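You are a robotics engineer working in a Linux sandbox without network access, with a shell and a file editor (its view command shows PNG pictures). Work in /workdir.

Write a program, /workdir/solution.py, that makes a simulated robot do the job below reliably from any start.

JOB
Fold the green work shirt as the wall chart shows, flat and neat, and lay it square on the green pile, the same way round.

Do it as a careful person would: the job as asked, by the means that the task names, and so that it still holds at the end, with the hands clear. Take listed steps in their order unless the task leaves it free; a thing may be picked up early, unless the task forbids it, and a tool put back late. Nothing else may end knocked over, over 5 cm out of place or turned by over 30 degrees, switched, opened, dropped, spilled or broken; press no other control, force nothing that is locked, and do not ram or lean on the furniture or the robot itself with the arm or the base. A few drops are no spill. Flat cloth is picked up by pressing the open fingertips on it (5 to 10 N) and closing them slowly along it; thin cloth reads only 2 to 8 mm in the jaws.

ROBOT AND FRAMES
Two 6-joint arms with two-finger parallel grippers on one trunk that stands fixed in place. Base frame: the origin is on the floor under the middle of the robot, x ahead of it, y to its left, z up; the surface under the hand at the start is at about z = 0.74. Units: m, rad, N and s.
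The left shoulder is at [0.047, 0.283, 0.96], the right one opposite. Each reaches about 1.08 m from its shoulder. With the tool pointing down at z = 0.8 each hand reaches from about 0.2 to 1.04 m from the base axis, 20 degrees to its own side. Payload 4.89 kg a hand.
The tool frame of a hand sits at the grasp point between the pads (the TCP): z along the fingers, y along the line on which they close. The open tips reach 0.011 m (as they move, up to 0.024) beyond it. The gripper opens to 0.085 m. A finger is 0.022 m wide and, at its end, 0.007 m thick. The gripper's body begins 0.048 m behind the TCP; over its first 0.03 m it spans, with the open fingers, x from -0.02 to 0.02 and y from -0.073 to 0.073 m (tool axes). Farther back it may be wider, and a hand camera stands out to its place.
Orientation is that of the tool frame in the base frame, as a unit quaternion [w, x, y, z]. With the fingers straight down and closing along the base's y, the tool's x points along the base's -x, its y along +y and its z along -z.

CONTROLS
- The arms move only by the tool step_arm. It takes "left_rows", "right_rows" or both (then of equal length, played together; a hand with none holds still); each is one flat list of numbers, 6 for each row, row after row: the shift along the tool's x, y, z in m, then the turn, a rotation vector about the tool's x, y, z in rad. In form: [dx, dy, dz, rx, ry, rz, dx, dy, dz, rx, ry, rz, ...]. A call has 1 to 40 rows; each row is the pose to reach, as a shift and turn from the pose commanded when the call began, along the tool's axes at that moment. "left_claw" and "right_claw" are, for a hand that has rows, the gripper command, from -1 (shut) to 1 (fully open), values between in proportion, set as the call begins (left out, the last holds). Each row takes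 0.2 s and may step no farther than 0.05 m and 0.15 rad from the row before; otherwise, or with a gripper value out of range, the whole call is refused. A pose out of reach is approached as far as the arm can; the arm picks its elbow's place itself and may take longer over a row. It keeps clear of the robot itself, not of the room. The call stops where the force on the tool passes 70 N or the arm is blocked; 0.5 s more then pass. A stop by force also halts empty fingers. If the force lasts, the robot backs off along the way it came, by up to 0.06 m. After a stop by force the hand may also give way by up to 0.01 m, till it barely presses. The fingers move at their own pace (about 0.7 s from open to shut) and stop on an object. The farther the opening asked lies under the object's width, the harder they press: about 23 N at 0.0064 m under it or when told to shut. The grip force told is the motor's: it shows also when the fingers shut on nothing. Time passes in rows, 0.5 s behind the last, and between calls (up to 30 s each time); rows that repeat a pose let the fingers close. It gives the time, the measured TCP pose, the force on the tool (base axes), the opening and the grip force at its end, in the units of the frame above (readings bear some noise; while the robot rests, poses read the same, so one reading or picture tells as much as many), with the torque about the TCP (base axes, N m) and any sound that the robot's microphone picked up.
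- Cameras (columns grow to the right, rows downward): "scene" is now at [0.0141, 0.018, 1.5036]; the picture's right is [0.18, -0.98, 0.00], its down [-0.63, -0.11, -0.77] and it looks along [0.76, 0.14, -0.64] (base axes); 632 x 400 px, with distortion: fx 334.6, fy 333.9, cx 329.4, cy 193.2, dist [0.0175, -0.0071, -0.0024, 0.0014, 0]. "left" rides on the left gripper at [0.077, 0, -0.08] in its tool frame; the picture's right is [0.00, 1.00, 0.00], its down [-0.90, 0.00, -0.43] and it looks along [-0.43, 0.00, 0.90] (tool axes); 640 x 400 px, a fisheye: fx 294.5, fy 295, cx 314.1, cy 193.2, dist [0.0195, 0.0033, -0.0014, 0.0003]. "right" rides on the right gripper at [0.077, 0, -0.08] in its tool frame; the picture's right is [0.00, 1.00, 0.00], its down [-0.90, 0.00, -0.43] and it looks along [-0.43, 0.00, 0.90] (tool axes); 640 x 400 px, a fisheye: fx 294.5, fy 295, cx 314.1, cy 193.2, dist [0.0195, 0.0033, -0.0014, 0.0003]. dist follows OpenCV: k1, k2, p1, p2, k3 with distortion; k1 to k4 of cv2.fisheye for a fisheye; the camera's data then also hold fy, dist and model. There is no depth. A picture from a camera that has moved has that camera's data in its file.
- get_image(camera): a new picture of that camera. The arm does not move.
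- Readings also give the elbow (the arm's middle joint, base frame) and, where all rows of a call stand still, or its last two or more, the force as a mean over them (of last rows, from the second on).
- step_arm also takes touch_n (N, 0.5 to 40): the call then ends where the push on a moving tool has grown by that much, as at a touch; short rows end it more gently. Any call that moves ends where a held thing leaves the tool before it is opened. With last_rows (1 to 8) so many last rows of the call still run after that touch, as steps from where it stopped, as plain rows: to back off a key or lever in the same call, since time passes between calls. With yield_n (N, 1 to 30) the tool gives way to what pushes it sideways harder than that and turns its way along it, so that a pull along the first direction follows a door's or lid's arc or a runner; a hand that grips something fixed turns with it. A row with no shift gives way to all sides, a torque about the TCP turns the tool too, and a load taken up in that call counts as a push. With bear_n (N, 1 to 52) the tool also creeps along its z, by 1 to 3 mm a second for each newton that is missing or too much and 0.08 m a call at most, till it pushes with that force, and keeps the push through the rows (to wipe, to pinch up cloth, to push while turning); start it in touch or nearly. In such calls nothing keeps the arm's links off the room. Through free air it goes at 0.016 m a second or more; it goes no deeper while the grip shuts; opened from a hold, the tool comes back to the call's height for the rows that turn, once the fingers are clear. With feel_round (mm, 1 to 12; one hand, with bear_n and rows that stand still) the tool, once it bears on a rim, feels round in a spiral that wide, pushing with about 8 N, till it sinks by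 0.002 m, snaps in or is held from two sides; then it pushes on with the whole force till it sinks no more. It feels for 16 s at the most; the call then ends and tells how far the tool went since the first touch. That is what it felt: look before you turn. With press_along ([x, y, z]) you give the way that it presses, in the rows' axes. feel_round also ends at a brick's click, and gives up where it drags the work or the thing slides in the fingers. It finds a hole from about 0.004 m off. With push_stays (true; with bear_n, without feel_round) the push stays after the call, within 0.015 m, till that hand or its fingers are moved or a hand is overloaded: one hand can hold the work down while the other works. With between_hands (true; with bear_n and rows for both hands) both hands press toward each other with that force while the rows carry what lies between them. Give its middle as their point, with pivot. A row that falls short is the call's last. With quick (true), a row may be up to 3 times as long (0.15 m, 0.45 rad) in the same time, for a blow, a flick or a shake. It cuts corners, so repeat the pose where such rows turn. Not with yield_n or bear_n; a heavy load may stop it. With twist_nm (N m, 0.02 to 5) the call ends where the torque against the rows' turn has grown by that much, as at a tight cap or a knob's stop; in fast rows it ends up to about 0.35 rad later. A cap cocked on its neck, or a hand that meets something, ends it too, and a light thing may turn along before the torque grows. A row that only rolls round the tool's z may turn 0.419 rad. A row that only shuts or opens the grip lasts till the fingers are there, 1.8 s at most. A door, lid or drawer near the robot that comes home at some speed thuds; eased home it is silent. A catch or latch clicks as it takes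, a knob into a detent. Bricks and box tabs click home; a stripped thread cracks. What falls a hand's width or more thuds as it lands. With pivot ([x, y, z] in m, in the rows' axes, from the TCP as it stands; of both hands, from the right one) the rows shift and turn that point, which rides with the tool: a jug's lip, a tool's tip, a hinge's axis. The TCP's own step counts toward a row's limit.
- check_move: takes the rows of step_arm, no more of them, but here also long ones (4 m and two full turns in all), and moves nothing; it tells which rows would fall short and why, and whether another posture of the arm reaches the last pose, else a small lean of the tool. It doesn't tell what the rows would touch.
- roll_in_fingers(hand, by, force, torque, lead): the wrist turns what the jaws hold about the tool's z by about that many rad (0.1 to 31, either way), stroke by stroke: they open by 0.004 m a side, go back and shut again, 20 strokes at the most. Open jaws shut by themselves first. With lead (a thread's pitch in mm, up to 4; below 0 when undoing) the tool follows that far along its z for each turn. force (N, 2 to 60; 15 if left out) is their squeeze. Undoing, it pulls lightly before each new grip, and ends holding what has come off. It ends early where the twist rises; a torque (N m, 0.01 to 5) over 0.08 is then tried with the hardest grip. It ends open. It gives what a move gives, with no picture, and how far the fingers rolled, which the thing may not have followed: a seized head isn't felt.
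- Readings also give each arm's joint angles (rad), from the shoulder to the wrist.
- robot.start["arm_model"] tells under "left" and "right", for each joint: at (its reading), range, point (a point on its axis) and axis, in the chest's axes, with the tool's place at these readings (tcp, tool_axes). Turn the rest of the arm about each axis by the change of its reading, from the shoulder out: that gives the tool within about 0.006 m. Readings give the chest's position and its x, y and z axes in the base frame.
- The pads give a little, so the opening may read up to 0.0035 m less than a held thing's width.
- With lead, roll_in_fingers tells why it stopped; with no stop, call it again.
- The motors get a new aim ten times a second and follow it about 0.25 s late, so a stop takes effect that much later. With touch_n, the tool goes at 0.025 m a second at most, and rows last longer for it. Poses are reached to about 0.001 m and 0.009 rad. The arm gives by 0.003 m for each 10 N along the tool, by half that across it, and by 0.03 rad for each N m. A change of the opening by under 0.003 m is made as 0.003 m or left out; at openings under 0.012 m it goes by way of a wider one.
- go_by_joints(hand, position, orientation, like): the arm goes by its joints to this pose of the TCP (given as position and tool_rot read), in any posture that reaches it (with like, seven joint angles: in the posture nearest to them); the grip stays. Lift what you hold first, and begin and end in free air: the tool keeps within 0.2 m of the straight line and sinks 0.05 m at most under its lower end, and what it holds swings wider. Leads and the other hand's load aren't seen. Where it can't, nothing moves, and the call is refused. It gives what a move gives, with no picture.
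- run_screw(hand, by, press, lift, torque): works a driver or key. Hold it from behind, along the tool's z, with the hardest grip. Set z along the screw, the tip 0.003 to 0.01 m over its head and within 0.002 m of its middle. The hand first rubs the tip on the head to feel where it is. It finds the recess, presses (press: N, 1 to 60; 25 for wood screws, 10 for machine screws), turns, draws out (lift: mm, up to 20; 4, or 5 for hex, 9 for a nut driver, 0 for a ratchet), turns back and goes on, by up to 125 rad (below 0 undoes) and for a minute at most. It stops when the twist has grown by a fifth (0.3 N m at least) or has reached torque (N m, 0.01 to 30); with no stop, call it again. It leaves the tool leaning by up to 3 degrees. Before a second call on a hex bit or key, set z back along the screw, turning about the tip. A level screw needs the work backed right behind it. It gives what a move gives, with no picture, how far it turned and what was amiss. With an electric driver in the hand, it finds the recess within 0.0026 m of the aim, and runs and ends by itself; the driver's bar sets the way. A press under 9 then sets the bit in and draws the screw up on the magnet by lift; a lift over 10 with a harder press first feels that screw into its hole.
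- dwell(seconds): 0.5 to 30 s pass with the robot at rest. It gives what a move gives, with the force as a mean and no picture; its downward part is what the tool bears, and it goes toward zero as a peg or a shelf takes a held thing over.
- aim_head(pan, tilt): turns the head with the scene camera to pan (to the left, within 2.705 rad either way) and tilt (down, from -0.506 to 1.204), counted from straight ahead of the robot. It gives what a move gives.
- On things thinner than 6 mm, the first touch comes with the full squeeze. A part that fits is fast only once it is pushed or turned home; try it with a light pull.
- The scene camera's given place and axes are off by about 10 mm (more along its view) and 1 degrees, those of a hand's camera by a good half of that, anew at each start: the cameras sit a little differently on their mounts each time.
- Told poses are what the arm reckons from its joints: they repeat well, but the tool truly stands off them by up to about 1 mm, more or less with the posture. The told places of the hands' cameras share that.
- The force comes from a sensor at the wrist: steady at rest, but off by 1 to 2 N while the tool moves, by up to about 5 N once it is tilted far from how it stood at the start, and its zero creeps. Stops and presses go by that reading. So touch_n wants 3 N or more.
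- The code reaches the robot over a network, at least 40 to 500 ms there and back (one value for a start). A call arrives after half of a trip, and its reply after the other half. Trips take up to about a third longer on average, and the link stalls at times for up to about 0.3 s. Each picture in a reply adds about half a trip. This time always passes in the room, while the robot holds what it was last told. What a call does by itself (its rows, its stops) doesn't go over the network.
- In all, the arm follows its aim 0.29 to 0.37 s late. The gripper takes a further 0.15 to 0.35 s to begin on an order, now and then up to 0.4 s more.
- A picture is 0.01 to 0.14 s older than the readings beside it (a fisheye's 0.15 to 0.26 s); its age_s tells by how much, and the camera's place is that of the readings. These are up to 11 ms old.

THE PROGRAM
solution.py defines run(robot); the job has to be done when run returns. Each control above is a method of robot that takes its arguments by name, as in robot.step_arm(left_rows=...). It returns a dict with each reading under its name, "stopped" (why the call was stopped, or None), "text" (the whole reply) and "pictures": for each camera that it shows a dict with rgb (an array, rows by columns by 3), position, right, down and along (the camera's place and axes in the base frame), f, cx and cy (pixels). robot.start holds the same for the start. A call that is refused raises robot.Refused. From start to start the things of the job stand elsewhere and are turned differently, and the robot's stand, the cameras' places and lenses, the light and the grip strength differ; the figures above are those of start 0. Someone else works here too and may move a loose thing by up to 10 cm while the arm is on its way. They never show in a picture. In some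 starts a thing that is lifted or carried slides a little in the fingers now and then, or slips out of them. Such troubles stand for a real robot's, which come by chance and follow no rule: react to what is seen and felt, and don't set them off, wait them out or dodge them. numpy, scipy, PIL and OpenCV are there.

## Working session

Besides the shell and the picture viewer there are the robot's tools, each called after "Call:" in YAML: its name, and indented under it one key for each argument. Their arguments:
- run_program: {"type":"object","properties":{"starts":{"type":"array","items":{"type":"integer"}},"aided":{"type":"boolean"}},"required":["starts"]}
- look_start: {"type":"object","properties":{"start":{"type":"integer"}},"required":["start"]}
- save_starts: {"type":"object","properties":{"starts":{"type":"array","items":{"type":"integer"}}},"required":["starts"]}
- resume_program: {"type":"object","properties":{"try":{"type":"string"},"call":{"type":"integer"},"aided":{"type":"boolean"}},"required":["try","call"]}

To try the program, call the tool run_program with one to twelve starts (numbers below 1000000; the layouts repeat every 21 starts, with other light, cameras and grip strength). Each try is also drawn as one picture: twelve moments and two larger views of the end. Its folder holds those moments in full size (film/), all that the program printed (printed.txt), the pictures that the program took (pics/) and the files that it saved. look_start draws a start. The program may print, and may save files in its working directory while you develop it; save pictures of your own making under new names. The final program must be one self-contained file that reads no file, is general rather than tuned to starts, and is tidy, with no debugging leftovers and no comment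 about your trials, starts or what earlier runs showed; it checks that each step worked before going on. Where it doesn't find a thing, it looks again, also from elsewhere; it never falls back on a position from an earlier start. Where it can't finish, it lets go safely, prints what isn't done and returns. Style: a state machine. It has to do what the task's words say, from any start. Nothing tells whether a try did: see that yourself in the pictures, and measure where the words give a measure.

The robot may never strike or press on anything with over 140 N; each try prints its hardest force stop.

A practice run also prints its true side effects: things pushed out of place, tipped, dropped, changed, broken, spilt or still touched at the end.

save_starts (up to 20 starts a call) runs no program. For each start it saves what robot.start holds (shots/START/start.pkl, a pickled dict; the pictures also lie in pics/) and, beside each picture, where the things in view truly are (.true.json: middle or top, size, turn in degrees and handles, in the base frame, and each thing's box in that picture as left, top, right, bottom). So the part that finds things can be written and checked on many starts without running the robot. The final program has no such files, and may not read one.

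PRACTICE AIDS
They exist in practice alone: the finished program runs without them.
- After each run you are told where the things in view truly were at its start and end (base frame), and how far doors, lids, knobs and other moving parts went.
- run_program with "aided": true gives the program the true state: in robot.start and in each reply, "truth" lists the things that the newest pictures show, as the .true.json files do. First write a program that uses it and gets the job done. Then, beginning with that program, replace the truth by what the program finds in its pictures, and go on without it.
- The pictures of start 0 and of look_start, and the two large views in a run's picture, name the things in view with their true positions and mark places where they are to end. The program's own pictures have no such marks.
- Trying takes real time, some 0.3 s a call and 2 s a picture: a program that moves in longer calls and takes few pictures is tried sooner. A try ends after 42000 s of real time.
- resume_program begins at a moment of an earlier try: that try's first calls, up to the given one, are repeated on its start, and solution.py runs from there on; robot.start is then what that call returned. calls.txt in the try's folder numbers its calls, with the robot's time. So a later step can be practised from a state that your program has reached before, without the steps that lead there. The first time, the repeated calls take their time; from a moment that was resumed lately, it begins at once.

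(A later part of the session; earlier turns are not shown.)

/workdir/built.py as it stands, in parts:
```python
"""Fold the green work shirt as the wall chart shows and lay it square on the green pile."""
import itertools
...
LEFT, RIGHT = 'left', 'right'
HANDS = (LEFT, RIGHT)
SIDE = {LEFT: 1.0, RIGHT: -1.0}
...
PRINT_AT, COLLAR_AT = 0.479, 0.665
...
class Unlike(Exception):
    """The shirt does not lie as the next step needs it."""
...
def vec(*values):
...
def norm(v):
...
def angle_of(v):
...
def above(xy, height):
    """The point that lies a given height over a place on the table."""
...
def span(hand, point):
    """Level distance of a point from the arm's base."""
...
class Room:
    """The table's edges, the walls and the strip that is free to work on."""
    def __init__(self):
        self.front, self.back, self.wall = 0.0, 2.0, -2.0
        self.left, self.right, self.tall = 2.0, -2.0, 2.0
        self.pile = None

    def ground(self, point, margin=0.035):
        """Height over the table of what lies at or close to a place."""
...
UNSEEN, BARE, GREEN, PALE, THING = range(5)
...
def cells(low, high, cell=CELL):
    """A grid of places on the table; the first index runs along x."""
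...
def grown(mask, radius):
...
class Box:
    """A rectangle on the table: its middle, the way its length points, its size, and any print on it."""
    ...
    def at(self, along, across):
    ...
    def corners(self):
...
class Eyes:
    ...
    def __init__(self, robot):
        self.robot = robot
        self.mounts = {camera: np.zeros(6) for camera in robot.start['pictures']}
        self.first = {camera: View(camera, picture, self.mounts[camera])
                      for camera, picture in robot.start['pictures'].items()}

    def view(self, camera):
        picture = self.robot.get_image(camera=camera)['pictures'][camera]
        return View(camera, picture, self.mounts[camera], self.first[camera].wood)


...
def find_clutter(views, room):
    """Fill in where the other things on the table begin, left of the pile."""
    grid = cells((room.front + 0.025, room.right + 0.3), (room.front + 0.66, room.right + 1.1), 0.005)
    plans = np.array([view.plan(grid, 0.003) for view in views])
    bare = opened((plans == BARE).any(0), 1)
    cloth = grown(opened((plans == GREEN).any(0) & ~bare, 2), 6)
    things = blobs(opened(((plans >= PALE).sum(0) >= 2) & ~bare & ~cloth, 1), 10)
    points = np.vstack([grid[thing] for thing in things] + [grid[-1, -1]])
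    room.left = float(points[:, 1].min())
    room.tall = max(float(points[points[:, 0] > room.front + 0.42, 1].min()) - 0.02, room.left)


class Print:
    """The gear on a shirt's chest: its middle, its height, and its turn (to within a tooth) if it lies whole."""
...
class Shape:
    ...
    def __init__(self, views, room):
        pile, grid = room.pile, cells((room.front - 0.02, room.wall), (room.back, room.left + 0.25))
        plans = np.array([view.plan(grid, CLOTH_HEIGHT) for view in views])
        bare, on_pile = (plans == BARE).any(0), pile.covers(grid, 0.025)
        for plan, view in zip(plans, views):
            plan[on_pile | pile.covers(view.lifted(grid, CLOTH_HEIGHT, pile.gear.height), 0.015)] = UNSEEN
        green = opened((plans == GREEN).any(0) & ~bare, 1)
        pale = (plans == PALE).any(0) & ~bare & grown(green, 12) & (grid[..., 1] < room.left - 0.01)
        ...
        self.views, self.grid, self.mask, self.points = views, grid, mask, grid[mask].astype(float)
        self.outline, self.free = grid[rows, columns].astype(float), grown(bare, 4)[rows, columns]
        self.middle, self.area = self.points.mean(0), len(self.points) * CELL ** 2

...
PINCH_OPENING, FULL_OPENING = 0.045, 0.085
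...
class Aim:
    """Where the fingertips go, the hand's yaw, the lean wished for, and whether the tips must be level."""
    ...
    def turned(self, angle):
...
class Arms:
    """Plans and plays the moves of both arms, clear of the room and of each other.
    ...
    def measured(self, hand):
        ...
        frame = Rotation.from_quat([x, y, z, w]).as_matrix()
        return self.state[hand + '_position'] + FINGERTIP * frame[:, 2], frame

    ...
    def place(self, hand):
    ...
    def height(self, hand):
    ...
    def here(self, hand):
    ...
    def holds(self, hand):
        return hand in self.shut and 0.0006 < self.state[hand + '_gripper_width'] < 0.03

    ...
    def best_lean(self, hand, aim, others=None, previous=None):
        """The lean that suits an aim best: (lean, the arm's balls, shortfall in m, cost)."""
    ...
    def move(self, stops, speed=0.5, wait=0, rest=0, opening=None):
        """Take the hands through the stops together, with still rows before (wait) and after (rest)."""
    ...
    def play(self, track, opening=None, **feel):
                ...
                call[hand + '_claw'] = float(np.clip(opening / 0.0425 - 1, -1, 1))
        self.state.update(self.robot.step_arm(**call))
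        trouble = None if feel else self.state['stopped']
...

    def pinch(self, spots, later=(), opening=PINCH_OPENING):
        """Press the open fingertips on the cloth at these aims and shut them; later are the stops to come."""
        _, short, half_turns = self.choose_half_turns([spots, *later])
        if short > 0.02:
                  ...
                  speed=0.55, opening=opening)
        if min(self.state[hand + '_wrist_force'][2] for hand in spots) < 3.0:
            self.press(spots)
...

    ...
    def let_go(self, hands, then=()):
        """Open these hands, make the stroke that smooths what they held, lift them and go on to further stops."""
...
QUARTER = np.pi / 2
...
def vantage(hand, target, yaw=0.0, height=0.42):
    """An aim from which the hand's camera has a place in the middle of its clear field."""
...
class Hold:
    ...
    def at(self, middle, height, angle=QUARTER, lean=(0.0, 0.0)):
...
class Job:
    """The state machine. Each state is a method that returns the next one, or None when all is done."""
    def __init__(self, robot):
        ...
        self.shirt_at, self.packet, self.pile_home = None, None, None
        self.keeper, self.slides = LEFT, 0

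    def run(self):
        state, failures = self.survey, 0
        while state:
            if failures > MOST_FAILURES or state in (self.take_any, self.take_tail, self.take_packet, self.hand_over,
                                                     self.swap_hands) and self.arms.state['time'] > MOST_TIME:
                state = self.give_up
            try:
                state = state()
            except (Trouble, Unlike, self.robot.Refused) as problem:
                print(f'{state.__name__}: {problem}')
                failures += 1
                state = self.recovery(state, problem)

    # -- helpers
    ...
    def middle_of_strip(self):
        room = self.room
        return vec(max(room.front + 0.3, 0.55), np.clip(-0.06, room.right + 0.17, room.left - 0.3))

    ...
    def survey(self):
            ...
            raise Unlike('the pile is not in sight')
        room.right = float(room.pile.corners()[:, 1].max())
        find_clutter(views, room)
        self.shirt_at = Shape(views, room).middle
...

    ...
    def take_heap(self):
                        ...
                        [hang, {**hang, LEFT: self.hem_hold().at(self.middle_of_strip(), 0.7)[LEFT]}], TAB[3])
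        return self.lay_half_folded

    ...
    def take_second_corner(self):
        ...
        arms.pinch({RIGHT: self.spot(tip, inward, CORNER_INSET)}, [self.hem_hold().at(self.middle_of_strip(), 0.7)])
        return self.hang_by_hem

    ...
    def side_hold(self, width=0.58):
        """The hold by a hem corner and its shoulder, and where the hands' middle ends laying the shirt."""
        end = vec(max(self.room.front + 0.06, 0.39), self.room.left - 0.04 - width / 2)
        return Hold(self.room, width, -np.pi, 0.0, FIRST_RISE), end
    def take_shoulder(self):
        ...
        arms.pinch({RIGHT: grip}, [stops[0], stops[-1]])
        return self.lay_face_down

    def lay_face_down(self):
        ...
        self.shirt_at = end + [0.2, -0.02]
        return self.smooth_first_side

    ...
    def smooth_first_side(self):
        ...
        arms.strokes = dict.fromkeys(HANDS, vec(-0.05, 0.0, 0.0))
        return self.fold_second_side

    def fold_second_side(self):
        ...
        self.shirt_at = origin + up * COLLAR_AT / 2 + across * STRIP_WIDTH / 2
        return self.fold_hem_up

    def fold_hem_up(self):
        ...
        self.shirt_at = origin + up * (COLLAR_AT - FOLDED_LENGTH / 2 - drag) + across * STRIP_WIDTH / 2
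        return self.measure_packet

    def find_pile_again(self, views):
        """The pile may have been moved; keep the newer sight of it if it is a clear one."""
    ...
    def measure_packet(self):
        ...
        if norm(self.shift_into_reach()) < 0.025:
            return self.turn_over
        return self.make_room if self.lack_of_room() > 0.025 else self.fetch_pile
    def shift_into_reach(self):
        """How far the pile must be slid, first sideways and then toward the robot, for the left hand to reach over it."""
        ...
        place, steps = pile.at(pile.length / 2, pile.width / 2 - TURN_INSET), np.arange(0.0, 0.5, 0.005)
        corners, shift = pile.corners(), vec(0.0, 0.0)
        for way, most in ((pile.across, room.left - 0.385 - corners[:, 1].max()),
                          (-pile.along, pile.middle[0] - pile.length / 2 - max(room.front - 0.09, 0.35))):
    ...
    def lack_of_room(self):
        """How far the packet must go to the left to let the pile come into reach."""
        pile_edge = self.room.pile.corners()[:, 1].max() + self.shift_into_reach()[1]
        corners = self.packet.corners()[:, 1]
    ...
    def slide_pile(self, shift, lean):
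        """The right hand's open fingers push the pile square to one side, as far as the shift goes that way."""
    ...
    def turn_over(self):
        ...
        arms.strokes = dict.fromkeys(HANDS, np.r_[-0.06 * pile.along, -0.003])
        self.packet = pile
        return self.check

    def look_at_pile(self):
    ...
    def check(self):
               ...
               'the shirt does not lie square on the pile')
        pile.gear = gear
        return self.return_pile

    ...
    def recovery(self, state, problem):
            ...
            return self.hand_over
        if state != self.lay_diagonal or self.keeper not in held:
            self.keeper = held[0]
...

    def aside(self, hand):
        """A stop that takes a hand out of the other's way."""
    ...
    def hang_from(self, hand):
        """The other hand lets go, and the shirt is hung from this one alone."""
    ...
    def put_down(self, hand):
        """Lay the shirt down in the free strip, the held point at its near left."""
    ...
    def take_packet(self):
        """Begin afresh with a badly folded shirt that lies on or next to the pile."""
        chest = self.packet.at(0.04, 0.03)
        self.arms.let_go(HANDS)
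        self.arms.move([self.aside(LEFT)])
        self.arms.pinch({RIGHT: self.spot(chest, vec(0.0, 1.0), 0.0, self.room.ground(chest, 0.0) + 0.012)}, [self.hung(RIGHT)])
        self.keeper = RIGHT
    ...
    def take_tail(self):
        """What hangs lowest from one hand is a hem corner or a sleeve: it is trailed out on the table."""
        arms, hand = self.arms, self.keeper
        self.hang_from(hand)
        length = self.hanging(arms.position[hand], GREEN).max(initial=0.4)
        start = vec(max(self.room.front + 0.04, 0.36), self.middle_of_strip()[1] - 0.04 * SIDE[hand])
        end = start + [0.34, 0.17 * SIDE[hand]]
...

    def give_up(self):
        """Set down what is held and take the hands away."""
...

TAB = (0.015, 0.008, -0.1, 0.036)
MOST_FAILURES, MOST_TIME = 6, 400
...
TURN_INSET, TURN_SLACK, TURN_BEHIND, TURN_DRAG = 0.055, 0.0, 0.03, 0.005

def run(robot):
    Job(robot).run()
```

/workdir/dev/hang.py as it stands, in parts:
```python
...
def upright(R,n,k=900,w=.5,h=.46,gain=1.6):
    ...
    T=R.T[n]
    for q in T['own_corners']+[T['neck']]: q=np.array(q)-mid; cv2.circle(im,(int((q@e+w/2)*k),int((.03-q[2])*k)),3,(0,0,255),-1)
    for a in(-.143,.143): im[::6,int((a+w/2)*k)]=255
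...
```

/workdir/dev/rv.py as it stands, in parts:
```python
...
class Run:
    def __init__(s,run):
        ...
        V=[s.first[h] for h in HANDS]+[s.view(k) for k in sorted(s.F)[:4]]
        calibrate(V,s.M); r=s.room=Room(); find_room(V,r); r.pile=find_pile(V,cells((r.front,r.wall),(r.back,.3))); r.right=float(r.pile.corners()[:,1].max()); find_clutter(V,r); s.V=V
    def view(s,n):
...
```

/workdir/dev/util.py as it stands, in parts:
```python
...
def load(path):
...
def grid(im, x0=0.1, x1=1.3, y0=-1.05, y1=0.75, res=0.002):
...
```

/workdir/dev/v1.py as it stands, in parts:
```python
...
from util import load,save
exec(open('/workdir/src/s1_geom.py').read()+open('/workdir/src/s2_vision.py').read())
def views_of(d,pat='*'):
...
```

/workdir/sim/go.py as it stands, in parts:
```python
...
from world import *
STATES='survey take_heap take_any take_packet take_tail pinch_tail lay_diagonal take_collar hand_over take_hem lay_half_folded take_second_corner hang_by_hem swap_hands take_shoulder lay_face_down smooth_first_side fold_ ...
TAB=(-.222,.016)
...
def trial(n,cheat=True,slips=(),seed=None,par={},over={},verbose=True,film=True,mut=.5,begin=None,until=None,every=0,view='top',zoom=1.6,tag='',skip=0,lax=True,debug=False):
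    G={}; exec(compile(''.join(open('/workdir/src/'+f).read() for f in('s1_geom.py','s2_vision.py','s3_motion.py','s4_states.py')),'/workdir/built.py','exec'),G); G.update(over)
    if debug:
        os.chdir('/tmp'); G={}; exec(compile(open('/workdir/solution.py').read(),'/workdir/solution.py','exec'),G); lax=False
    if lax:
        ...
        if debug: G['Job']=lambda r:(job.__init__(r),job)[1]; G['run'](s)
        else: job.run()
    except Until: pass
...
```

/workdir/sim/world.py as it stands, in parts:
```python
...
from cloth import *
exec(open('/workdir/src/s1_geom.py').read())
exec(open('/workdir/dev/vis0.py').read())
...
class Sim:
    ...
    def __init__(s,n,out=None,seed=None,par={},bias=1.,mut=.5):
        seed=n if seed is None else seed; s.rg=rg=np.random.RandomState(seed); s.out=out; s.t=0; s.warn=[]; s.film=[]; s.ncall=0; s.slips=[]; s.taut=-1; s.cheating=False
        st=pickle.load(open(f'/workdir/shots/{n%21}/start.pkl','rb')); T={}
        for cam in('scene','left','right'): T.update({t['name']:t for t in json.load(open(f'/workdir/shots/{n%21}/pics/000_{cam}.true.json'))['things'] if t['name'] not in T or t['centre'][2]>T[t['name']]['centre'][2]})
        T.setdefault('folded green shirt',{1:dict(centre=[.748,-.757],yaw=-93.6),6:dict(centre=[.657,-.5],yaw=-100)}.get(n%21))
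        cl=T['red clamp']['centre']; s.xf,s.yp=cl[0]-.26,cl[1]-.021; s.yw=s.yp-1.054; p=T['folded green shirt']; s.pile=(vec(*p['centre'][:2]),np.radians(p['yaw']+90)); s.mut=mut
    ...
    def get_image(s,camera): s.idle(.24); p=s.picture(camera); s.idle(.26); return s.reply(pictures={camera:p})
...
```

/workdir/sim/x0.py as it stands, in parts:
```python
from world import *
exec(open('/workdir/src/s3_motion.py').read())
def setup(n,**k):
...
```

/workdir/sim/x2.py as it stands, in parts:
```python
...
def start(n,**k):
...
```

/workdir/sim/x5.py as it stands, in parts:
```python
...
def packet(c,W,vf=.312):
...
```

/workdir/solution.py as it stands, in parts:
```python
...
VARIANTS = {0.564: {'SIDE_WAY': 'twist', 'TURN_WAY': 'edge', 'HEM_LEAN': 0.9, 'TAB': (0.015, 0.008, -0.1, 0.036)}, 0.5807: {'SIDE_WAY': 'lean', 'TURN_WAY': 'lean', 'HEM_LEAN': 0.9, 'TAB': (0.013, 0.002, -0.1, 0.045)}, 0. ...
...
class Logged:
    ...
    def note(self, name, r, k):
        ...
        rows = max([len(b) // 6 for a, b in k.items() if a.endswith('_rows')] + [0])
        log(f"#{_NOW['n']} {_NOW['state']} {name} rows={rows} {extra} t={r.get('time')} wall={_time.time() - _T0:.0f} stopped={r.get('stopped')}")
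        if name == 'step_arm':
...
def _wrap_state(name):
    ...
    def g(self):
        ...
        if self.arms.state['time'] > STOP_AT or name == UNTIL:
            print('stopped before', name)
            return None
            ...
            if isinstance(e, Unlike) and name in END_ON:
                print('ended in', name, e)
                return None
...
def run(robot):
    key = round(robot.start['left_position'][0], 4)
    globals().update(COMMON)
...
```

View /workdir/pics/s16.png

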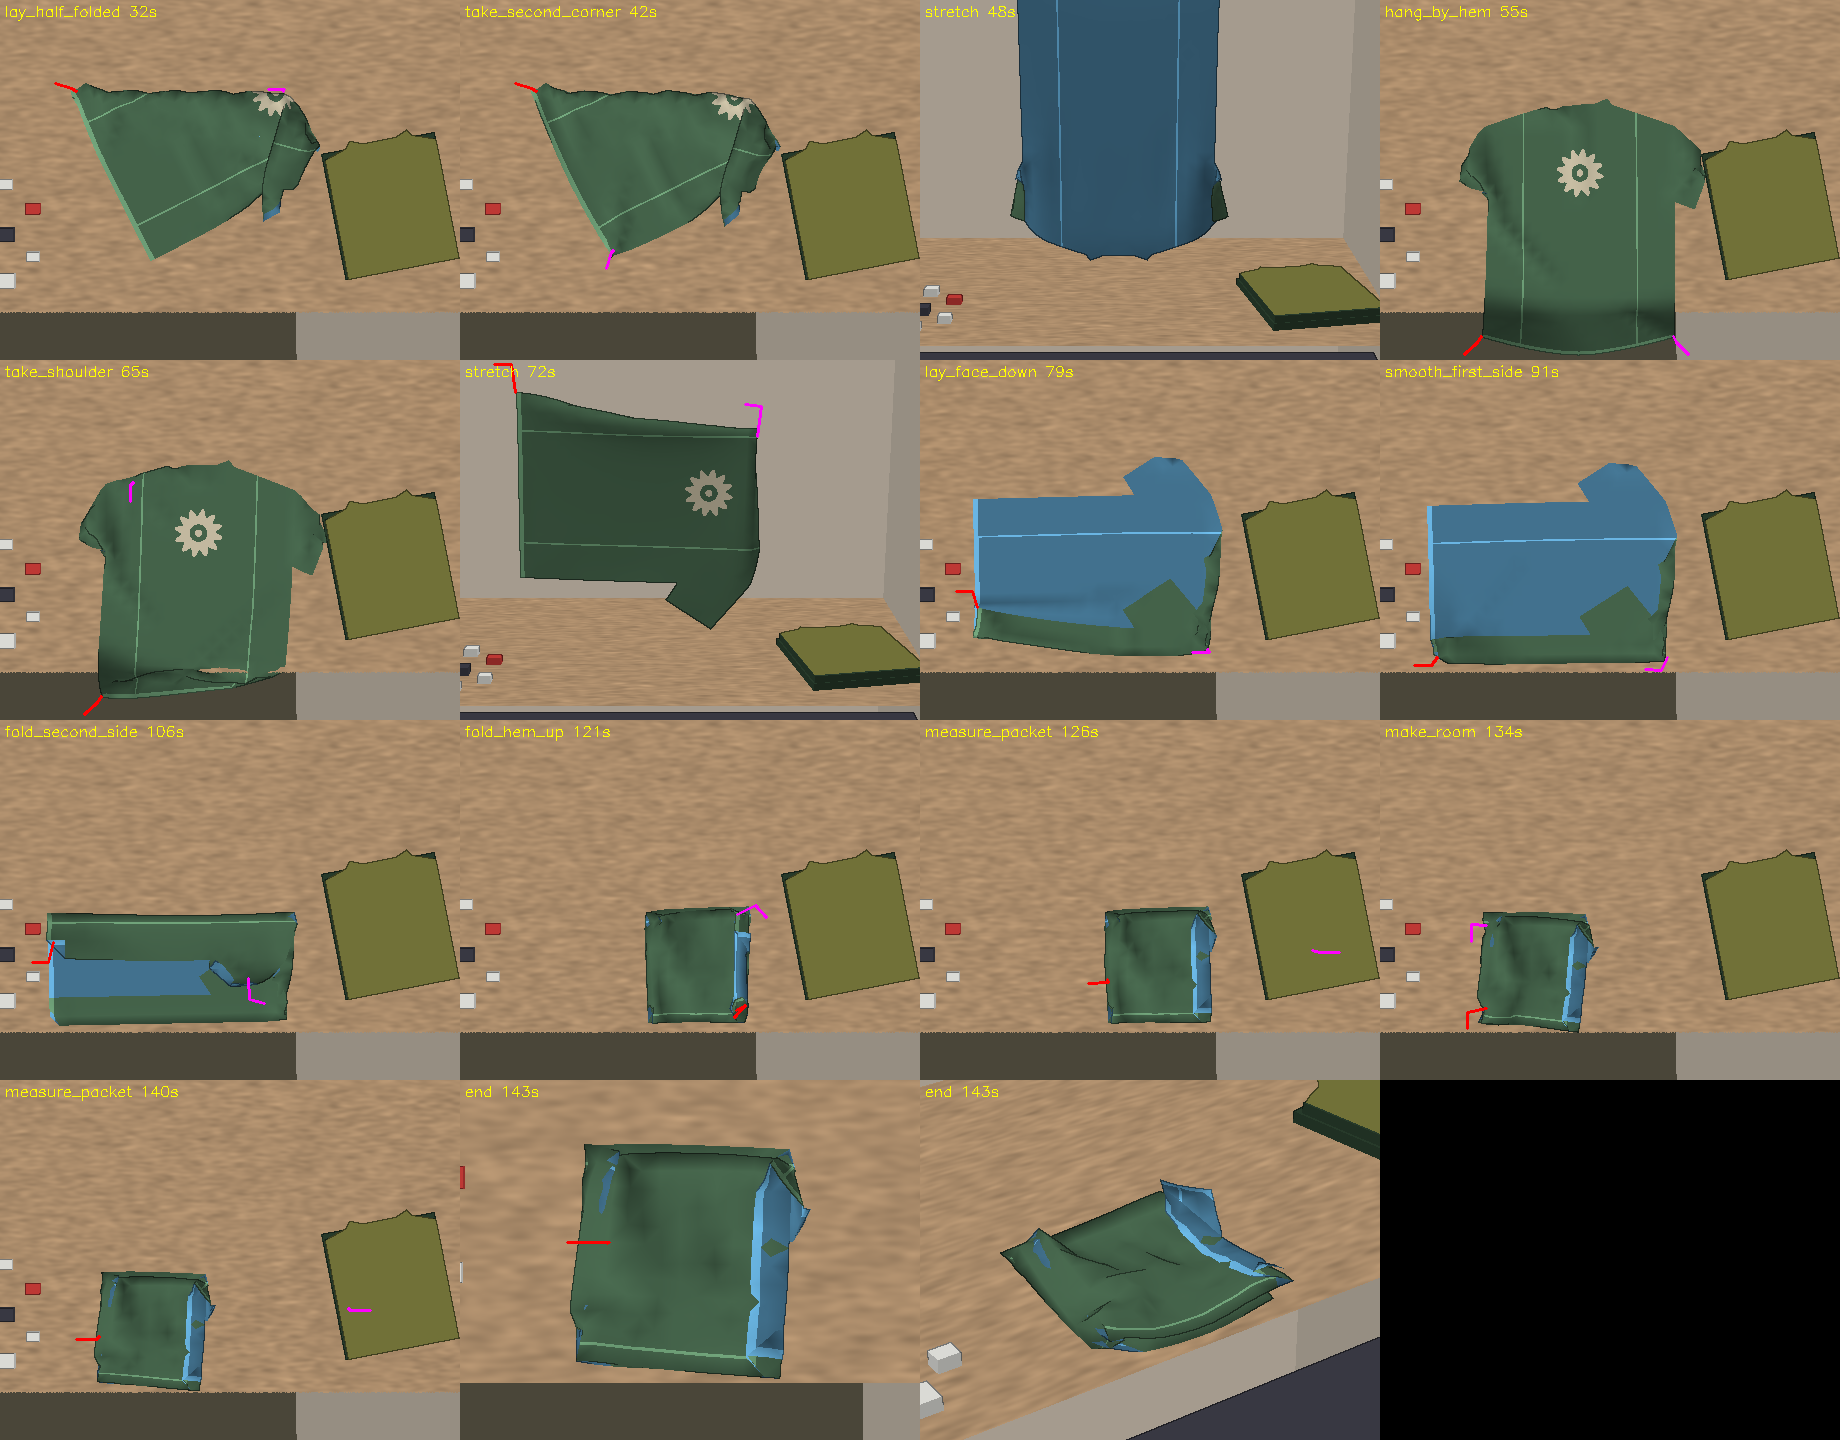

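```bash
cd /workdir && cat > dev/reach9.py <<'E'
import json,numpy as np
exec(open('/workdir/built.py').read())
for n in range(21):
    T={}
    for cam in('scene','left','right'): T.update({t['name']:t for t in json.load(open(f'/workdir/shots/{n}/pics/000_{cam}.true.json'))['things']})
    s=T['green work shirt']; tab=vec(*s['own_corners'][0][:2]); c=vec(*s['centre'][:2]); nk=vec(*s['neck'][:2])
    print(n,'tab',tab,'neck',nk,'spanL %.2f'%span(LEFT,tab),'spanR(neck) %.2f'%span(RIGHT,nk),'dir %.0f'%np.degrees(angle_of(nk-tab)))
E
python dev/reach9.py
```

```text
0 tab [0.564 0.043] neck [0.844 0.06 ] spanL 0.63 spanR(neck) 0.92 dir 3
1 tab [ 0.576 -0.284] neck [ 0.853 -0.333] spanL 0.87 spanR(neck) 0.80 dir -10
2 tab [ 0.534 -0.275] neck [ 0.795 -0.38 ] spanL 0.84 spanR(neck) 0.74 dir -22
3 tab [0.567 0.018] neck [ 0.837 -0.061] spanL 0.65 spanR(neck) 0.86 dir -16
4 tab [0.477 0.123] neck [0.755 0.082] spanL 0.51 spanR(neck) 0.86 dir -8
5 tab [0.432 0.072] neck [0.712 0.054] spanL 0.51 spanR(neck) 0.81 dir -4
6 tab [0.508 0.044] neck [ 0.782 -0.019] spanL 0.58 spanR(neck) 0.83 dir -13
7 tab [0.484 0.157] neck [ 0.716 -0.001] spanL 0.50 spanR(neck) 0.78 dir -34
8 tab [0.361 0.126] neck [ 0.593 -0.033] spanL 0.42 spanR(neck) 0.66 dir -34
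9 tab [ 0.67  -0.324] neck [ 0.944 -0.259] spanL 0.96 spanR(neck) 0.90 dir 13
10 tab [0.429 0.125] neck [0.691 0.023] spanL 0.47 spanR(neck) 0.77 dir -21
11 tab [ 0.623 -0.189] neck [ 0.902 -0.213] spanL 0.83 spanR(neck) 0.87 dir -5
12 tab [ 0.502 -0.183] neck [ 0.769 -0.272] spanL 0.75 spanR(neck) 0.72 dir -18
13 tab [0.54  0.018] neck [0.814 0.081] spanL 0.63 spanR(neck) 0.91 dir 13
14 tab [ 0.508 -0.049] neck [ 0.788 -0.073] spanL 0.65 spanR(neck) 0.81 dir -5
15 tab [0.533 0.003] neck [ 0.81  -0.046] spanL 0.63 spanR(neck) 0.84 dir -10
16 tab [ 0.57  -0.077] neck [ 0.85  -0.092] spanL 0.71 spanR(neck) 0.86 dir -3
17 tab [0.431 0.058] neck [0.712 0.063] spanL 0.52 spanR(neck) 0.81 dir 1
18 tab [0.591 0.096] neck [ 0.853 -0.004] spanL 0.62 spanR(neck) 0.90 dir -21
19 tab [ 0.589 -0.048] neck [ 0.862 -0.113] spanL 0.71 spanR(neck) 0.86 dir -13
20 tab [0.483 0.094] neck [ 0.72  -0.058] spanL 0.53 spanR(neck) 0.75 dir -33
```

```bash
cd /workdir && for r in 0 1 3 4 8 13 17 20; do echo $r $(grep -m1 "pinch" runs/007_start$r/log.txt); done; cat > dev/reach9.py <<'E'
import json,numpy as np,pickle
exec(open('/workdir/built.py').read())
class R: start=pickle.load(open('/workdir/shots/9/start.pkl','rb'))
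room=Room(); room.front,room.back,room.wall,room.left,room.tall=.44,1.23,-1.0,.03,.2
room.pile=Box((.771,-.797),.05,.36,.286,Print(vec(.75,-.797),.034,0))
a=Arms(R,room)
for yaw in np.arange(-1.6,1.7,.2):
    print(round(yaw,1),[(np.round(l,2).tolist(),round(s,3)) for e in(-np.pi,0,np.pi) for l,_,s,_ in [a.best_lean(LEFT,Aim(above((.68,-.32),.004),yaw+e,level=True))]])
E
python dev/reach9.py
```

```text
0 pinch {'left': ([0.577, 0.025, 0.744], -0.11), 'right': ([0.829, 0.057, 0.752], 3.22)}
1 pinch {'left': ([0.586, -0.301, 0.744], -0.42), 'right': ([0.834, -0.33, 0.752], 2.98)}
3 pinch {'left': ([0.573, -0.001, 0.744], -0.56), 'right': ([0.818, -0.061, 0.752], 2.85)}
4 pinch {'left': ([0.485, 0.114, 0.744], -0.38), 'right': ([0.732, 0.07, 0.752], 2.92)}
8 pinch {'left': ([0.367, 0.106, 0.744], -0.85), 'right': ([0.569, -0.028, 0.752], 2.5)}
13 pinch {'left': ([0.554, 0.005, 0.744], -0.0), 'right': ([0.803, 0.074, 0.752], 3.37)}
17 pinch {'left': ([0.441, 0.047, 0.744], -0.2), 'right': ([0.692, 0.043, 0.752], 3.07)}
20 pinch {'left': ([0.489, 0.077, 0.744], -0.73), 'right': ([0.7, -0.049, 0.752], 2.58)}
-1.6 [([-0.03, -1.0], np.float64(0.095)), ([-0.01, -0.4], np.float64(0.0)), ([-0.01, -0.4], np.float64(0.0))]
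-1.4 [([0.17, -0.99], np.float64(0.071)), ([0.06, -0.34], np.float64(0.0)), ([0.06, -0.34], np.float64(0.0))]
-1.2 [([0.34, -0.89], np.float64(0.054)), ([0.13, -0.33], np.float64(0.0)), ([0.13, -0.33], np.float64(0.0))]
-1.0 [([0.54, -0.84], np.float64(0.035)), ([0.16, -0.25], np.float64(0.0)), ([0.16, -0.25], np.float64(0.0))]
-0.8 [([0.21, -0.22], np.float64(0.023)), ([0.21, -0.22], np.float64(0.0)), ([0.21, -0.22], np.float64(0.009))]
-0.6 [([0.25, -0.17], np.float64(0.002)), ([0.29, -0.2], np.float64(0.0)), ([0.29, -0.2], np.float64(0.03))]
-0.4 [([0.32, -0.14], np.float64(0.0)), ([0.32, -0.14], np.float64(0.0)), ([0.92, -0.39], np.float64(0.041))]
-0.2 [([0.39, -0.08], np.float64(0.0)), ([0.39, -0.08], np.float64(0.0)), ([0.98, -0.2], np.float64(0.057))]
-0.0 [([0.45, -0.0], np.float64(0.0)), ([0.45, -0.0], np.float64(0.0)), ([1.0, -0.0], np.float64(0.078))]
0.2 [([0.49, 0.1], np.float64(0.0)), ([0.49, 0.1], np.float64(0.0)), ([0.98, 0.2], np.float64(0.103))]
0.4 [([0.69, 0.29], np.float64(0.051)), ([0.69, 0.29], np.float64(0.051)), ([0.69, 0.29], np.float64(0.19))]
0.6 [([0.33, 0.23], np.float64(0.138)), ([0.33, 0.23], np.float64(0.138)), ([0.25, 0.17], np.float64(0.296))]
0.8 [([-0.28, -0.29], np.float64(0.137)), ([-0.28, -0.29], np.float64(0.137)), ([-0.38, -0.39], np.float64(0.292))]
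1.0 [([-0.41, -0.63], np.float64(0.037)), ([-0.49, -0.76], np.float64(0.032)), ([-0.41, -0.63], np.float64(0.206))]
1.2 [([-0.18, -0.47], np.float64(0.0)), ([-0.18, -0.47], np.float64(0.0)), ([-0.24, -0.61], np.float64(0.198))]
1.4 [([-0.08, -0.49], np.float64(0.0)), ([-0.08, -0.49], np.float64(0.0)), ([-0.08, -0.49], np.float64(0.223))]
1.6 [([0.01, -0.4], np.float64(0.0)), ([0.01, -0.4], np.float64(0.0)), ([0.01, -0.4], np.float64(0.245))]
```

```bash
cd /workdir && for d in runs/*; do if [ -f $d/log.txt ]; then echo $d $(grep -o "t=[0-9.]* wall=[0-9]*" $d/log.txt | tail -1); fi; done | awk '{print}' | head -50; nproc
```

```text
runs/005_start0 t=46.2 wall=1856
runs/005_start10 t=51.9 wall=2226
runs/005_start13 t=28.2 wall=1266
runs/005_start14 t=73.8 wall=2605
runs/005_start15 t=67.4 wall=2544
runs/005_start16 t=70.0 wall=2572
runs/005_start19 t=82.1 wall=2677
runs/005_start3 t=68.5 wall=2623
runs/005_start4 t=46.2 wall=1992
runs/005_start5 t=41.7 wall=1738
runs/005_start6 t=68.1 wall=2732
runs/005_start7 t=63.6 wall=2483
runs/006_start0 t=78.8 wall=2843
runs/006_start1 t=67.2 wall=2499
runs/006_start12 t=72.1 wall=2674
runs/006_start13 t=136.4 wall=4478
runs/006_start17 t=184.0 wall=4557
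runs/006_start18 t=181.6 wall=4269
runs/006_start19 t=88.4 wall=3170
runs/006_start20 t=62.5 wall=2306
runs/006_start3 t=67.9 wall=2451
runs/006_start4 t=105.3 wall=3325
runs/006_start5 t=137.3 wall=4397
runs/006_start8 t=74.5 wall=2669
runs/007_start0 t=189.0 wall=7684
runs/007_start1 t=181.8 wall=6868
runs/007_start12 t=203.6 wall=7560
runs/007_start13 t=194.9 wall=8328
runs/007_start17 t=192.7 wall=7693
runs/007_start18 t=215.5 wall=8027
runs/007_start19 t=206.9 wall=9171
runs/007_start20 t=178.7 wall=7288
runs/007_start3 t=186.1 wall=7229
runs/007_start4 t=205.6 wall=7768
runs/007_start5 t=204.7 wall=8561
runs/007_start8 t=201.2 wall=8572
2
```

```bash
cd /workdir && head -20 runs/007_start17/calls.txt | cut -c1-200; python - <<'E'
import re
p='/workdir/src/s2_vision.py'; s=open(p).read()
s=s.replace("cells((room.front - 0.02, room.wall), (room.back, room.left + 0.25))","cells((room.front - 0.04, room.wall), (room.back, room.left + 0.25))")
s=s.replace("self.outline, self.free = grid[rows, columns].astype(float), grown(bare, 4)[rows, columns]",
"self.outline = grid[rows, columns].astype(float)\n        self.free = grown(bare, 4)[rows, columns] | (abs(self.outline[:, 0] - room.front) < 0.02)")
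s=s.replace("cells((room.front + 0.025, room.right + 0.3), (room.front + 0.66, room.right + 1.1), 0.005)","cells((room.front + 0.025, room.right() + 0.3), (room.front + 0.66, room.right() + 1.1), 0.005)")
open(p,'w').write(s)
p='/workdir/src/s1_geom.py'; s=open(p).read()
s=s.replace("""        self.left, self.right, self.tall = 2.0, -2.0, 2.0
        self.pile = None
""","""        self.left, self.tall, self.pile = 2.0, 2.0, None

    def right(self):
        return float(self.pile.corners()[:, 1].max())
""")
open(p,'w').write(s)
p='/workdir/src/s3_motion.py'; s=open(p).read()
s=s.replace('''    def pinch(self, spots, later=(), opening=PINCH_OPENING):
        """Press the open fingertips on the cloth at these aims and shut them; later are the stops to come."""
''','''    def within_reach(self, hand, aim):
        """The aim, turned a little if the hand cannot reach it as it is."""
        for twist in (0.0, 0.2, -0.2, 0.4, -0.4):
            if min(self.best_lean(hand, aim.turned(twist + extra))[2] for extra in np.pi * np.arange(-2, 3)) < 0.005:
                return aim.turned(twist)
        return aim

    def pinch(self, spots, later=(), opening=PINCH_OPENING):
        """Press the open fingertips on the cloth at these aims and shut them; later are the stops to come."""
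        spots = {hand: self.within_reach(hand, aim) for hand, aim in spots.items()}
''')
open(p,'w').write(s)
p='/workdir/src/s4_states.py'; s=open(p).read()
s=s.replace("room.right + 0.17","room.right() + 0.17").replace("        room.right = float(room.pile.corners()[:, 1].max())\n","")
s=s.replace("pile_edge = self.room.pile.corners()[:, 1].max() + self.shift_into_reach()[1]","pile_edge = self.room.right() + self.shift_into_reach()[1]")
s=s.replace("""        corners, shift = pile.corners(), vec(0.0, 0.0)
        for way, most in ((pile.across, room.left - 0.385 - corners[:, 1].max()),""","""        shift = vec(0.0, 0.0)
        for way, most in ((pile.across, room.left - 0.385 - room.right()),""")
s=s.replace("max(self.room.front + 0.06, 0.39)","max(self.room.front + 0.08, 0.39)")
s=s.replace("""        self.keeper, self.slides = LEFT, 0

    def run(self):
        state, failures = self.survey, 0
        while state:
            if failures > MOST_FAILURES or state in (self.take_any, self.take_tail, self.take_packet, self.hand_over,
                                                     self.swap_hands) and self.arms.state['time'] > MOST_TIME:
                state = self.give_up
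            try:
                state = state()
            except (Trouble, Unlike, self.robot.Refused) as problem:
                print(f'{state.__name__}: {problem}')
                failures += 1
                state = self.recovery(state, problem)
""","""        self.keeper, self.slides, self.failures = LEFT, 0, 0
        self.done, self.after_return = False, None

    def run(self, state):
        while state:
            try:
                state = state()
            except (Trouble, Unlike, self.robot.Refused) as problem:
                print(f'{state.__name__}: {problem}')
                self.failures += 1
                state = self.recovery(state, problem)
        print('The shirt lies folded on the pile.' if self.done else 'Not done: the shirt does not lie folded on the pile.')
        if self.pile_is_away():
            print('Not done: the pile is not back in its place.')
""")
a=s.index("        pile.gear = gear\n        return self.return_pile"); b=s.index("    def aside(self, hand):")
s=s[:a]+'''        pile.gear, self.done, self.after_return = gear, True, None
        return self.return_pile

    def pile_is_away(self):
        return self.pile_home is not None and norm(self.pile_home - self.room.pile.middle) > 0.025

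    def return_pile(self):
        """If the pile has been slid, it goes back to its place."""
        if not self.pile_is_away():
            return self.after_return
        self.slide_pile(self.pile_home - self.room.pile.middle, 0.5)
        self.find_pile_again(self.look_at_pile())
        return self.return_pile

    # -- when something goes wrong

    def recovery(self, state, problem):
        """The state to go on with after a problem."""
        arms, held = self.arms, [hand for hand in HANDS if self.arms.holds(hand)]
        arms.strokes.clear()
        if state == self.survey or self.failures > MOST_FAILURES + 2:
            return None
        if self.failures > MOST_FAILURES or state == self.clear_up:
            return self.give_up
        if state in (self.make_room, self.fetch_pile, self.turn_over):
            state = self.measure_packet
        if isinstance(problem, Missed) and arms.misses <= 2 or not isinstance(problem, Unlike) and not arms.shut and state in (
                self.fold_second_side, self.fold_hem_up, self.measure_packet, self.check, self.return_pile):
            return state
        arms.misses = 0
        if state == self.return_pile:
            return None
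        if arms.state['time'] > MOST_TIME:
            return self.give_up
        if state == self.check or self.pile_is_away():
            self.after_return = self.take_packet if state == self.check else self.take_any
            return self.clear_up
        if not held or state in (self.take_heap, self.take_any, self.take_second_corner):
            self.shirt_at = self.middle_of_strip()
            return self.take_any
        if RIGHT in held and state in (self.hang_by_hem, self.swap_hands, self.fold_hem_up):
            return self.hand_over
        if state != self.lay_diagonal or self.keeper not in held:
            self.keeper = held[0]
        return self.take_tail

'''+s[b:]
a=s.index("    def give_up(self):"); b=s.index("TAB = (0.015")
s=s[:a]+'''    def clear_up(self):
        """Set down what is held and take the hands away."""
        for hand in HANDS:
            if self.arms.holds(hand) and self.arms.height(hand) > 0.1:
                self.put_down(hand)
                break
        self.arms.let_go(HANDS)
        return self.return_pile

    def give_up(self):
        self.after_return = None
        return self.clear_up


'''+s[b:]
s=s.replace("""        self.arms.let_go(HANDS)
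        self.arms.move([self.aside(LEFT)])""","""        self.arms.move([self.aside(LEFT)])""")
s=s.replace("chest = self.packet.at(0.04, 0.03)","chest = self.room.pile.at(0.04, 0.03)").replace("        self.packet = pile\n","")
s=s.replace("self.room.ground(chest, 0.0) + 0.012","self.room.pile.gear.height + 0.012")
s=s.replace("""        arms, hand = self.arms, self.keeper
        self.hang_from(hand)
""","""        arms, hand = self.arms, self.keeper
        expect(arms.state['time'] < MOST_TIME, 'the shirt does not come open')
        self.hang_from(hand)
""")
s=s.replace("""def run(robot):
    Job(robot).run()""","""def run(robot):
    job = Job(robot)
    job.run(job.survey)""")
open(p,'w').write(s)
p='/workdir/sim/go.py'; s=open(p).read()
s=s.replace("else: job.run()","else: job.run(job.survey)").replace("check return_pile'","check return_pile clear_up'")
open(p,'w').write(s)
p='/workdir/dev/rv.py'; s=open(p).read()
s=s.replace(" r.right=float(r.pile.corners()[:,1].max());","")
open(p,'w').write(s)
E
cat > src/s9_debug.py <<'E'


# ================================================================ practice only
import time as _time, pickle as _pickle, base64 as _b64
_LOG = open('log.txt', 'w')
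_T0 = _time.time()
_NOW = {'state': 'start', 'n': 0}
exec(_VARIANTS)


def log(*a):
    print(*a, file=_LOG, flush=True)


def _r(v, k=3):
    return np.round(np.asarray(v, float), k).tolist()


class Logged:
    def __init__(self, robot):
        self.r, self.start, self.Refused, self.last = robot, robot.start, robot.Refused, None
        self.note('start', robot.start, {})

    def note(self, name, r, k):
        extra = {a: b for a, b in k.items() if not a.endswith('_rows')}
        rows = max([len(b) // 6 for a, b in k.items() if a.endswith('_rows')] + [0])
        log(f"#{_NOW['n']} {_NOW['state']} {name} rows={rows} {extra} t={r.get('time')} wall={_time.time() - _T0:.0f} stopped={r.get('stopped')}")
        if name == 'step_arm':
            for h in HANDS:
                if h + '_rows' in k:
                    log('    ', h, _r(r[h + '_position'], 4), 'F', _r(r[h + '_wrist_force'], 1), 'w', r[h + '_gripper_width'])
        for t in r.get('truth') or []:
            if t['name'] == 'green work shirt' and t != self.last or 'folded green' in t['name'] and (name == 'start' or _NOW['state'] in ('measure_packet', 'return_pile') and name == 'get_image' and k['camera'] == 'right'):
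                if t['name'] == 'green work shirt':
                    self.last = t
                log('     T', {a: b for a, b in t.items() if a != 'box'})

    def __getattr__(self, name):
        def call(**k):
            try:
                r = getattr(self.r, name)(**k)
            except self.Refused as e:
                log('REFUSED', name, e)
                raise
            _NOW['n'] += 1
            self.note(name, r, k)
            return r
        return call


def expect(condition, otherwise):
    if not condition:
        log('UNLIKE', otherwise)
        if not any(k in otherwise for k in LAX):
            raise Unlike(otherwise)


def _freeze(o):
    if isinstance(o, View):
        return ('__obj__', 'View', {'wood': o.wood.tolist()})
    if type(o).__name__ in ('Box', 'Print', 'Room', 'Arms', 'Eyes', 'Job'):
        return ('__obj__', type(o).__name__, {k: _freeze(v) for k, v in vars(o).items() if k not in ('robot', 'room') and not callable(v)})
    if type(o) is dict:
        return {k: _freeze(v) for k, v in o.items() if k not in ('pictures', 'truth', 'text', 'arm_model')}
    if isinstance(o, np.ndarray):
        return ('__arr__', o.tolist())
    if isinstance(o, np.generic):
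        return o.item()
    return o


def _thaw(o):
    if isinstance(o, tuple) and o and o[0] == '__obj__':
        x = globals()[o[1]].__new__(globals()[o[1]])
        x.__dict__.update({k: _thaw(v) for k, v in o[2].items()})
        return x
    if isinstance(o, tuple) and o and o[0] == '__arr__':
        return np.array(o[1])
    if type(o) is dict:
        return {k: _thaw(v) for k, v in o.items()}
    return o


def _wrap_state(name):
    f = getattr(Job, name)

    def g(self):
        _NOW['state'] = name
        log('=====', name, self.arms.state['time'])
        with open('states.txt', 'a') as out:
            print(repr((_NOW['n'], name, _freeze(self), _freeze(self.room))), file=out)
        if self.arms.state['time'] > STOP_AT or name in UNTIL and _NOW.get('begun'):
            print('stopped before', name)
            return None
        _NOW['begun'] = True
        if FORCE == 'tail' and name == 'lay_half_folded' and not _NOW.get('forced'):
            _NOW['forced'] = 1
            raise Unlike('forced')
        try:
            return f(self)
        except (Trouble, Unlike) as e:
            if isinstance(e, Unlike) and name in END_ON:
                print('ended in', name, e)
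                return None
            raise
        except Exception as e:
            import traceback
            log(traceback.format_exc())
            print('crash', repr(e))
            return None
    g.__name__ = name
    setattr(Job, name, g)


_look, _move, _pinch, _stretch = Job.look, Arms.move, Arms.pinch, Arms.stretch
_LATE = ('smooth_first_side', 'fold_second_side', 'fold_hem_up', 'make_room', 'turn_over')


def _closeups(self, at, d=0.14):
    stop = {h: vantage(h, at + [0.0, d * SIDE[h]], -SIDE[h] * QUARTER, 0.24) for h in HANDS if span(h, at + [0.0, d * SIDE[h]]) < 0.95}
    back = {h: self.arms.here(h) for h in stop}
    _move(self.arms, [stop], rest=2)
    for h in stop:
        self.robot.get_image(camera=h)
    if len(stop) == 2:
        _move(self.arms, [back])


def _look2(self, targets, inward=0.0):
    views = _look(self, targets, inward)
    if _NOW['state'] in _LATE + ('check', 'measure_packet'):
        self.robot.get_image(camera='scene')
    if _NOW['state'] in CLOSE and _NOW.get('closed') != _NOW['state']:
        _NOW['closed'] = _NOW['state']
        _closeups(self, self.room.pile.middle if _NOW['state'] == 'check' else self.shirt_at)
    return views


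def _move2(self, stops, *a, **k):
    _move(self, stops, *a, **k)
    if len(self.shut) and _NOW['state'] in ('hang_by_hem', 'lay_face_down', 'lay_diagonal', 'swap_hands') + _LATE:
        self.robot.get_image(camera='scene')


def _pinch2(self, spots, *a, **k):
    log('     pinch', {h: (_r(a.position), round(float(a.yaw), 2)) for h, a in spots.items()})
    _pinch(self, spots, *a, **k)


def _stretch2(self, most):
    r = _stretch(self, most)
    log('     stretch', round(r, 4))
    return r


_hanging = Job.hanging


def _hanging2(self, top, kind):
    d = _hanging(self, top, kind)
    log('     hanging', kind, len(d), _r(np.percentile(d, [0, 50, 100])) if len(d) else None)
    if FORCE == 'swap' and kind == PALE and not _NOW.get('forced'):
        _NOW['forced'] = 1
        return np.full(100, PRINT_AT)
    return d


Job.hanging = _hanging2
Job.look, Arms.move, Arms.pinch, Arms.stretch = _look2, _move2, _pinch2, _stretch2
exec(_EXTRA)
for _n in [n for n, f in vars(Job).items() if n in STATES or n.startswith('x_')]:
    _wrap_state(_n)


def run(robot):
    globals().update(COMMON)
    if RESUME:
        _NOW['n'], name, job, room = RESUME
        job, room, robot = _thaw(job), _thaw(room), Logged(robot)
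        job.robot = job.arms.robot = job.eyes.robot = robot
        job.room = job.arms.room = room
        job.after_return = None
        job.run(getattr(job, BEGIN or name))
        return
    key = round(robot.start['left_position'][0], 4)
    globals().update(VARIANTS.get(key, {}))
    log('variant', VARIANTS.get(key))
    job = Job(Logged(robot))
    job.run(job.survey)
E
cat > dev/mkdebug.py <<'E'
"""mkdebug.py [run state[:k] key=value ...]: debug build; with a run, one that resumes at the k-th entry of a state."""
import pickle,sys,ast,os
G={}; exec(open('/workdir/src/variants.py').read(),G)
V={round(pickle.load(open(f'/workdir/shots/{n%21}/start.pkl','rb'))['left_position'][0],4):v for n,v in G['V'].items()}
assert len(V)==len(G['V'])
res=None; C=G['COMMON']
if len(sys.argv)>2:
    name,_,k=sys.argv[2].partition(':')
    res=[r for r in (eval(l) for l in open(f'/workdir/runs/{sys.argv[1]}/states.txt')) if r[1]==name][int(k or 0)]
    print('resume',sys.argv[1],'call',res[0])
    for a in sys.argv[3:]:
        k,v=a.split('=',1)
        try: C[k]=eval(v,{})
        except Exception: C[k]=v
STATES='survey take_heap take_any take_packet take_tail pinch_tail lay_diagonal take_collar hand_over take_hem lay_half_folded take_second_corner hang_by_hem swap_hands take_shoulder lay_face_down smooth_first_side fold_second_side fold_hem_up measure_packet make_room fetch_pile turn_over check return_pile clear_up'.split()+G.get('MORE',[])
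d=open('/workdir/src/s9_debug.py').read().replace('exec(_VARIANTS)',f"VARIANTS = {V!r}\nCOMMON = {C!r}\nRESUME = {res!r}\nSTATES = {STATES!r}")
d=d.replace('exec(_EXTRA)',open('/workdir/src/extra.py').read())
open('/workdir/solution.py','w').write(open('/workdir/built.py').read()+d); print('starts',list(G['V']))
E
: > src/extra.py
cat > build.sh <<'E'
#!/bin/bash
# build.sh [debug [run state key=value...]|final]
cd /workdir; cat src/s1_geom.py src/s2_vision.py src/s3_motion.py src/s4_states.py > /workdir/built.py
if [ "$1" = debug ]; then shift; python dev/mkdebug.py "$@"; elif [ "$1" = final ]; then cp built.py solution.py; fi
E
cat > src/variants.py <<'E'
COMMON=dict(LAX=('width','one side in','first side','on top','on the pile'),END_ON=('check','measure_packet','fold_hem_up','fold_second_side','smooth_first_side'),STOP_AT=260,UNTIL=('take_any','take_tail'),BEGIN=None,CLOSE=('check',),FORCE=None)
V={18:dict(TURN_INSET=.04),5:dict(TURN_INSET=.055),17:dict(TURN_INSET=.07),19:dict(TURN_INSET=.055),0:dict(TURN_INSET=.07)}
E
sed -i "s/^COMMON=dict(\(.*\))$/COMMON=dict(\1)/" src/variants.py
./build.sh debug && cd sim && rm -f /tmp/states.txt && python go.py 19 debug=1 | tail -8 | cut -c1-250; grep -c . /tmp/log.txt; grep "UNLIKE\|Error" /tmp/log.txt; cut -c1-60 /tmp/states.txt; wc -c /tmp/states.txt
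```

```text
1 1.9 s step_arm
2 1.9 s get_image
3 2.1 s get_image
4 4.7 s step_arm
5 4.8 s get_image
6 5.0 s get_image
7 7.9 s aim_head
8 9.5 s step_arm
9 9.6 s get_image
10 9.7 s get_image
11 12.5 s step_arm
12 13.4 s step_arm
13 16.3 s step_arm
14 19.8 s step_arm
15 23.1 s step_arm
16 24.5 s step_arm
17 28.9 s step_arm
18 33.1 s step_arm
19 33.2 s get_image
20 35.5 s step_arm
starts [18, 5, 17, 19, 0]
 150.6 measure_packet 
 155.2 turn_over -166..143(278) -166..143(302) -142..143(282) -142..143(284) -142..143(283) len 332 top 47
 171.5 check BAD up=1 size 294x304 fill 0.91 edges(n,f,r,l) [ 10. -68.   5.   5.] yaw -5.1 collar -43 bump 27 t=172 rub 0.0 home [-0.036  0.185]
 182.7 return_pile 
 196.4 return_pile 
The shirt lies folded on the pile.
room [-0.    -0.01   0.02   0.005  0.175] pile [ 0.    -0.001] -0.001
19 return_pile BAD up=1 size 299x304 fill 0.91 edges(n,f,r,l) [ 10. -64.   7.   4.] yaw -5.4 collar -46 bump 37 t=197 rub 0.0 home [-0.001  0.004] wall 22 []
246
UNLIKE the first side is not folded in
(0, 'survey', ('__obj__', 'Job', {'eyes': ('__obj__', 'Eyes'
(7, 'take_heap', ('__obj__', 'Job', {'eyes': ('__obj__', 'Ey
(12, 'lay_half_folded', ('__obj__', 'Job', {'eyes': ('__obj_
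(15, 'take_second_corner', ('__obj__', 'Job', {'eyes': ('__o
(20, 'hang_by_hem', ('__obj__', 'Job', {'eyes': ('__obj__', 
(28, 'take_shoulder', ('__obj__', 'Job', {'eyes': ('__obj__'
(33, 'lay_face_down', ('__obj__', 'Job', {'eyes': ('__obj__'
(40, 'smooth_first_side', ('__obj__', 'Job', {'eyes': ('__ob
(49, 'fold_second_side', ('__obj__', 'Job', {'eyes': ('__obj
(58, 'fold_hem_up', ('__obj__', 'Job', {'eyes': ('__obj__', 
(67, 'measure_packet', ('__obj__', 'Job', {'eyes': ('__obj__
(71, 'make_room', ('__obj__', 'Job', {'eyes': ('__obj__', 'E
(75, 'measure_packet', ('__obj__', 'Job', {'eyes': ('__obj__
(79, 'fetch_pile', ('__obj__', 'Job', {'eyes': ('__obj__', '
(83, 'measure_packet', ('__obj__', 'Job', {'eyes': ('__obj__
(87, 'turn_over', ('__obj__', 'Job', {'eyes': ('__obj__', 'E
(94, 'check', ('__obj__', 'Job', {'eyes': ('__obj__', 'Eyes'
(102, 'return_pile', ('__obj__', 'Job', {'eyes': ('__obj__',
(109, 'return_pile', ('__obj__', 'Job', {'eyes': ('__obj__',
54835 /tmp/states.txt
```

```bash
cd /workdir && sed -i 's/0:dict(TURN_INSET=.07)}/0:dict(TURN_INSET=.07),9:dict(TURN_INSET=.055)}/' src/variants.py && ./build.sh debug && python -c "import ast;ast.parse(open('/workdir/solution.py').read())"
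```

```text
starts [18, 5, 17, 19, 0, 9]
```

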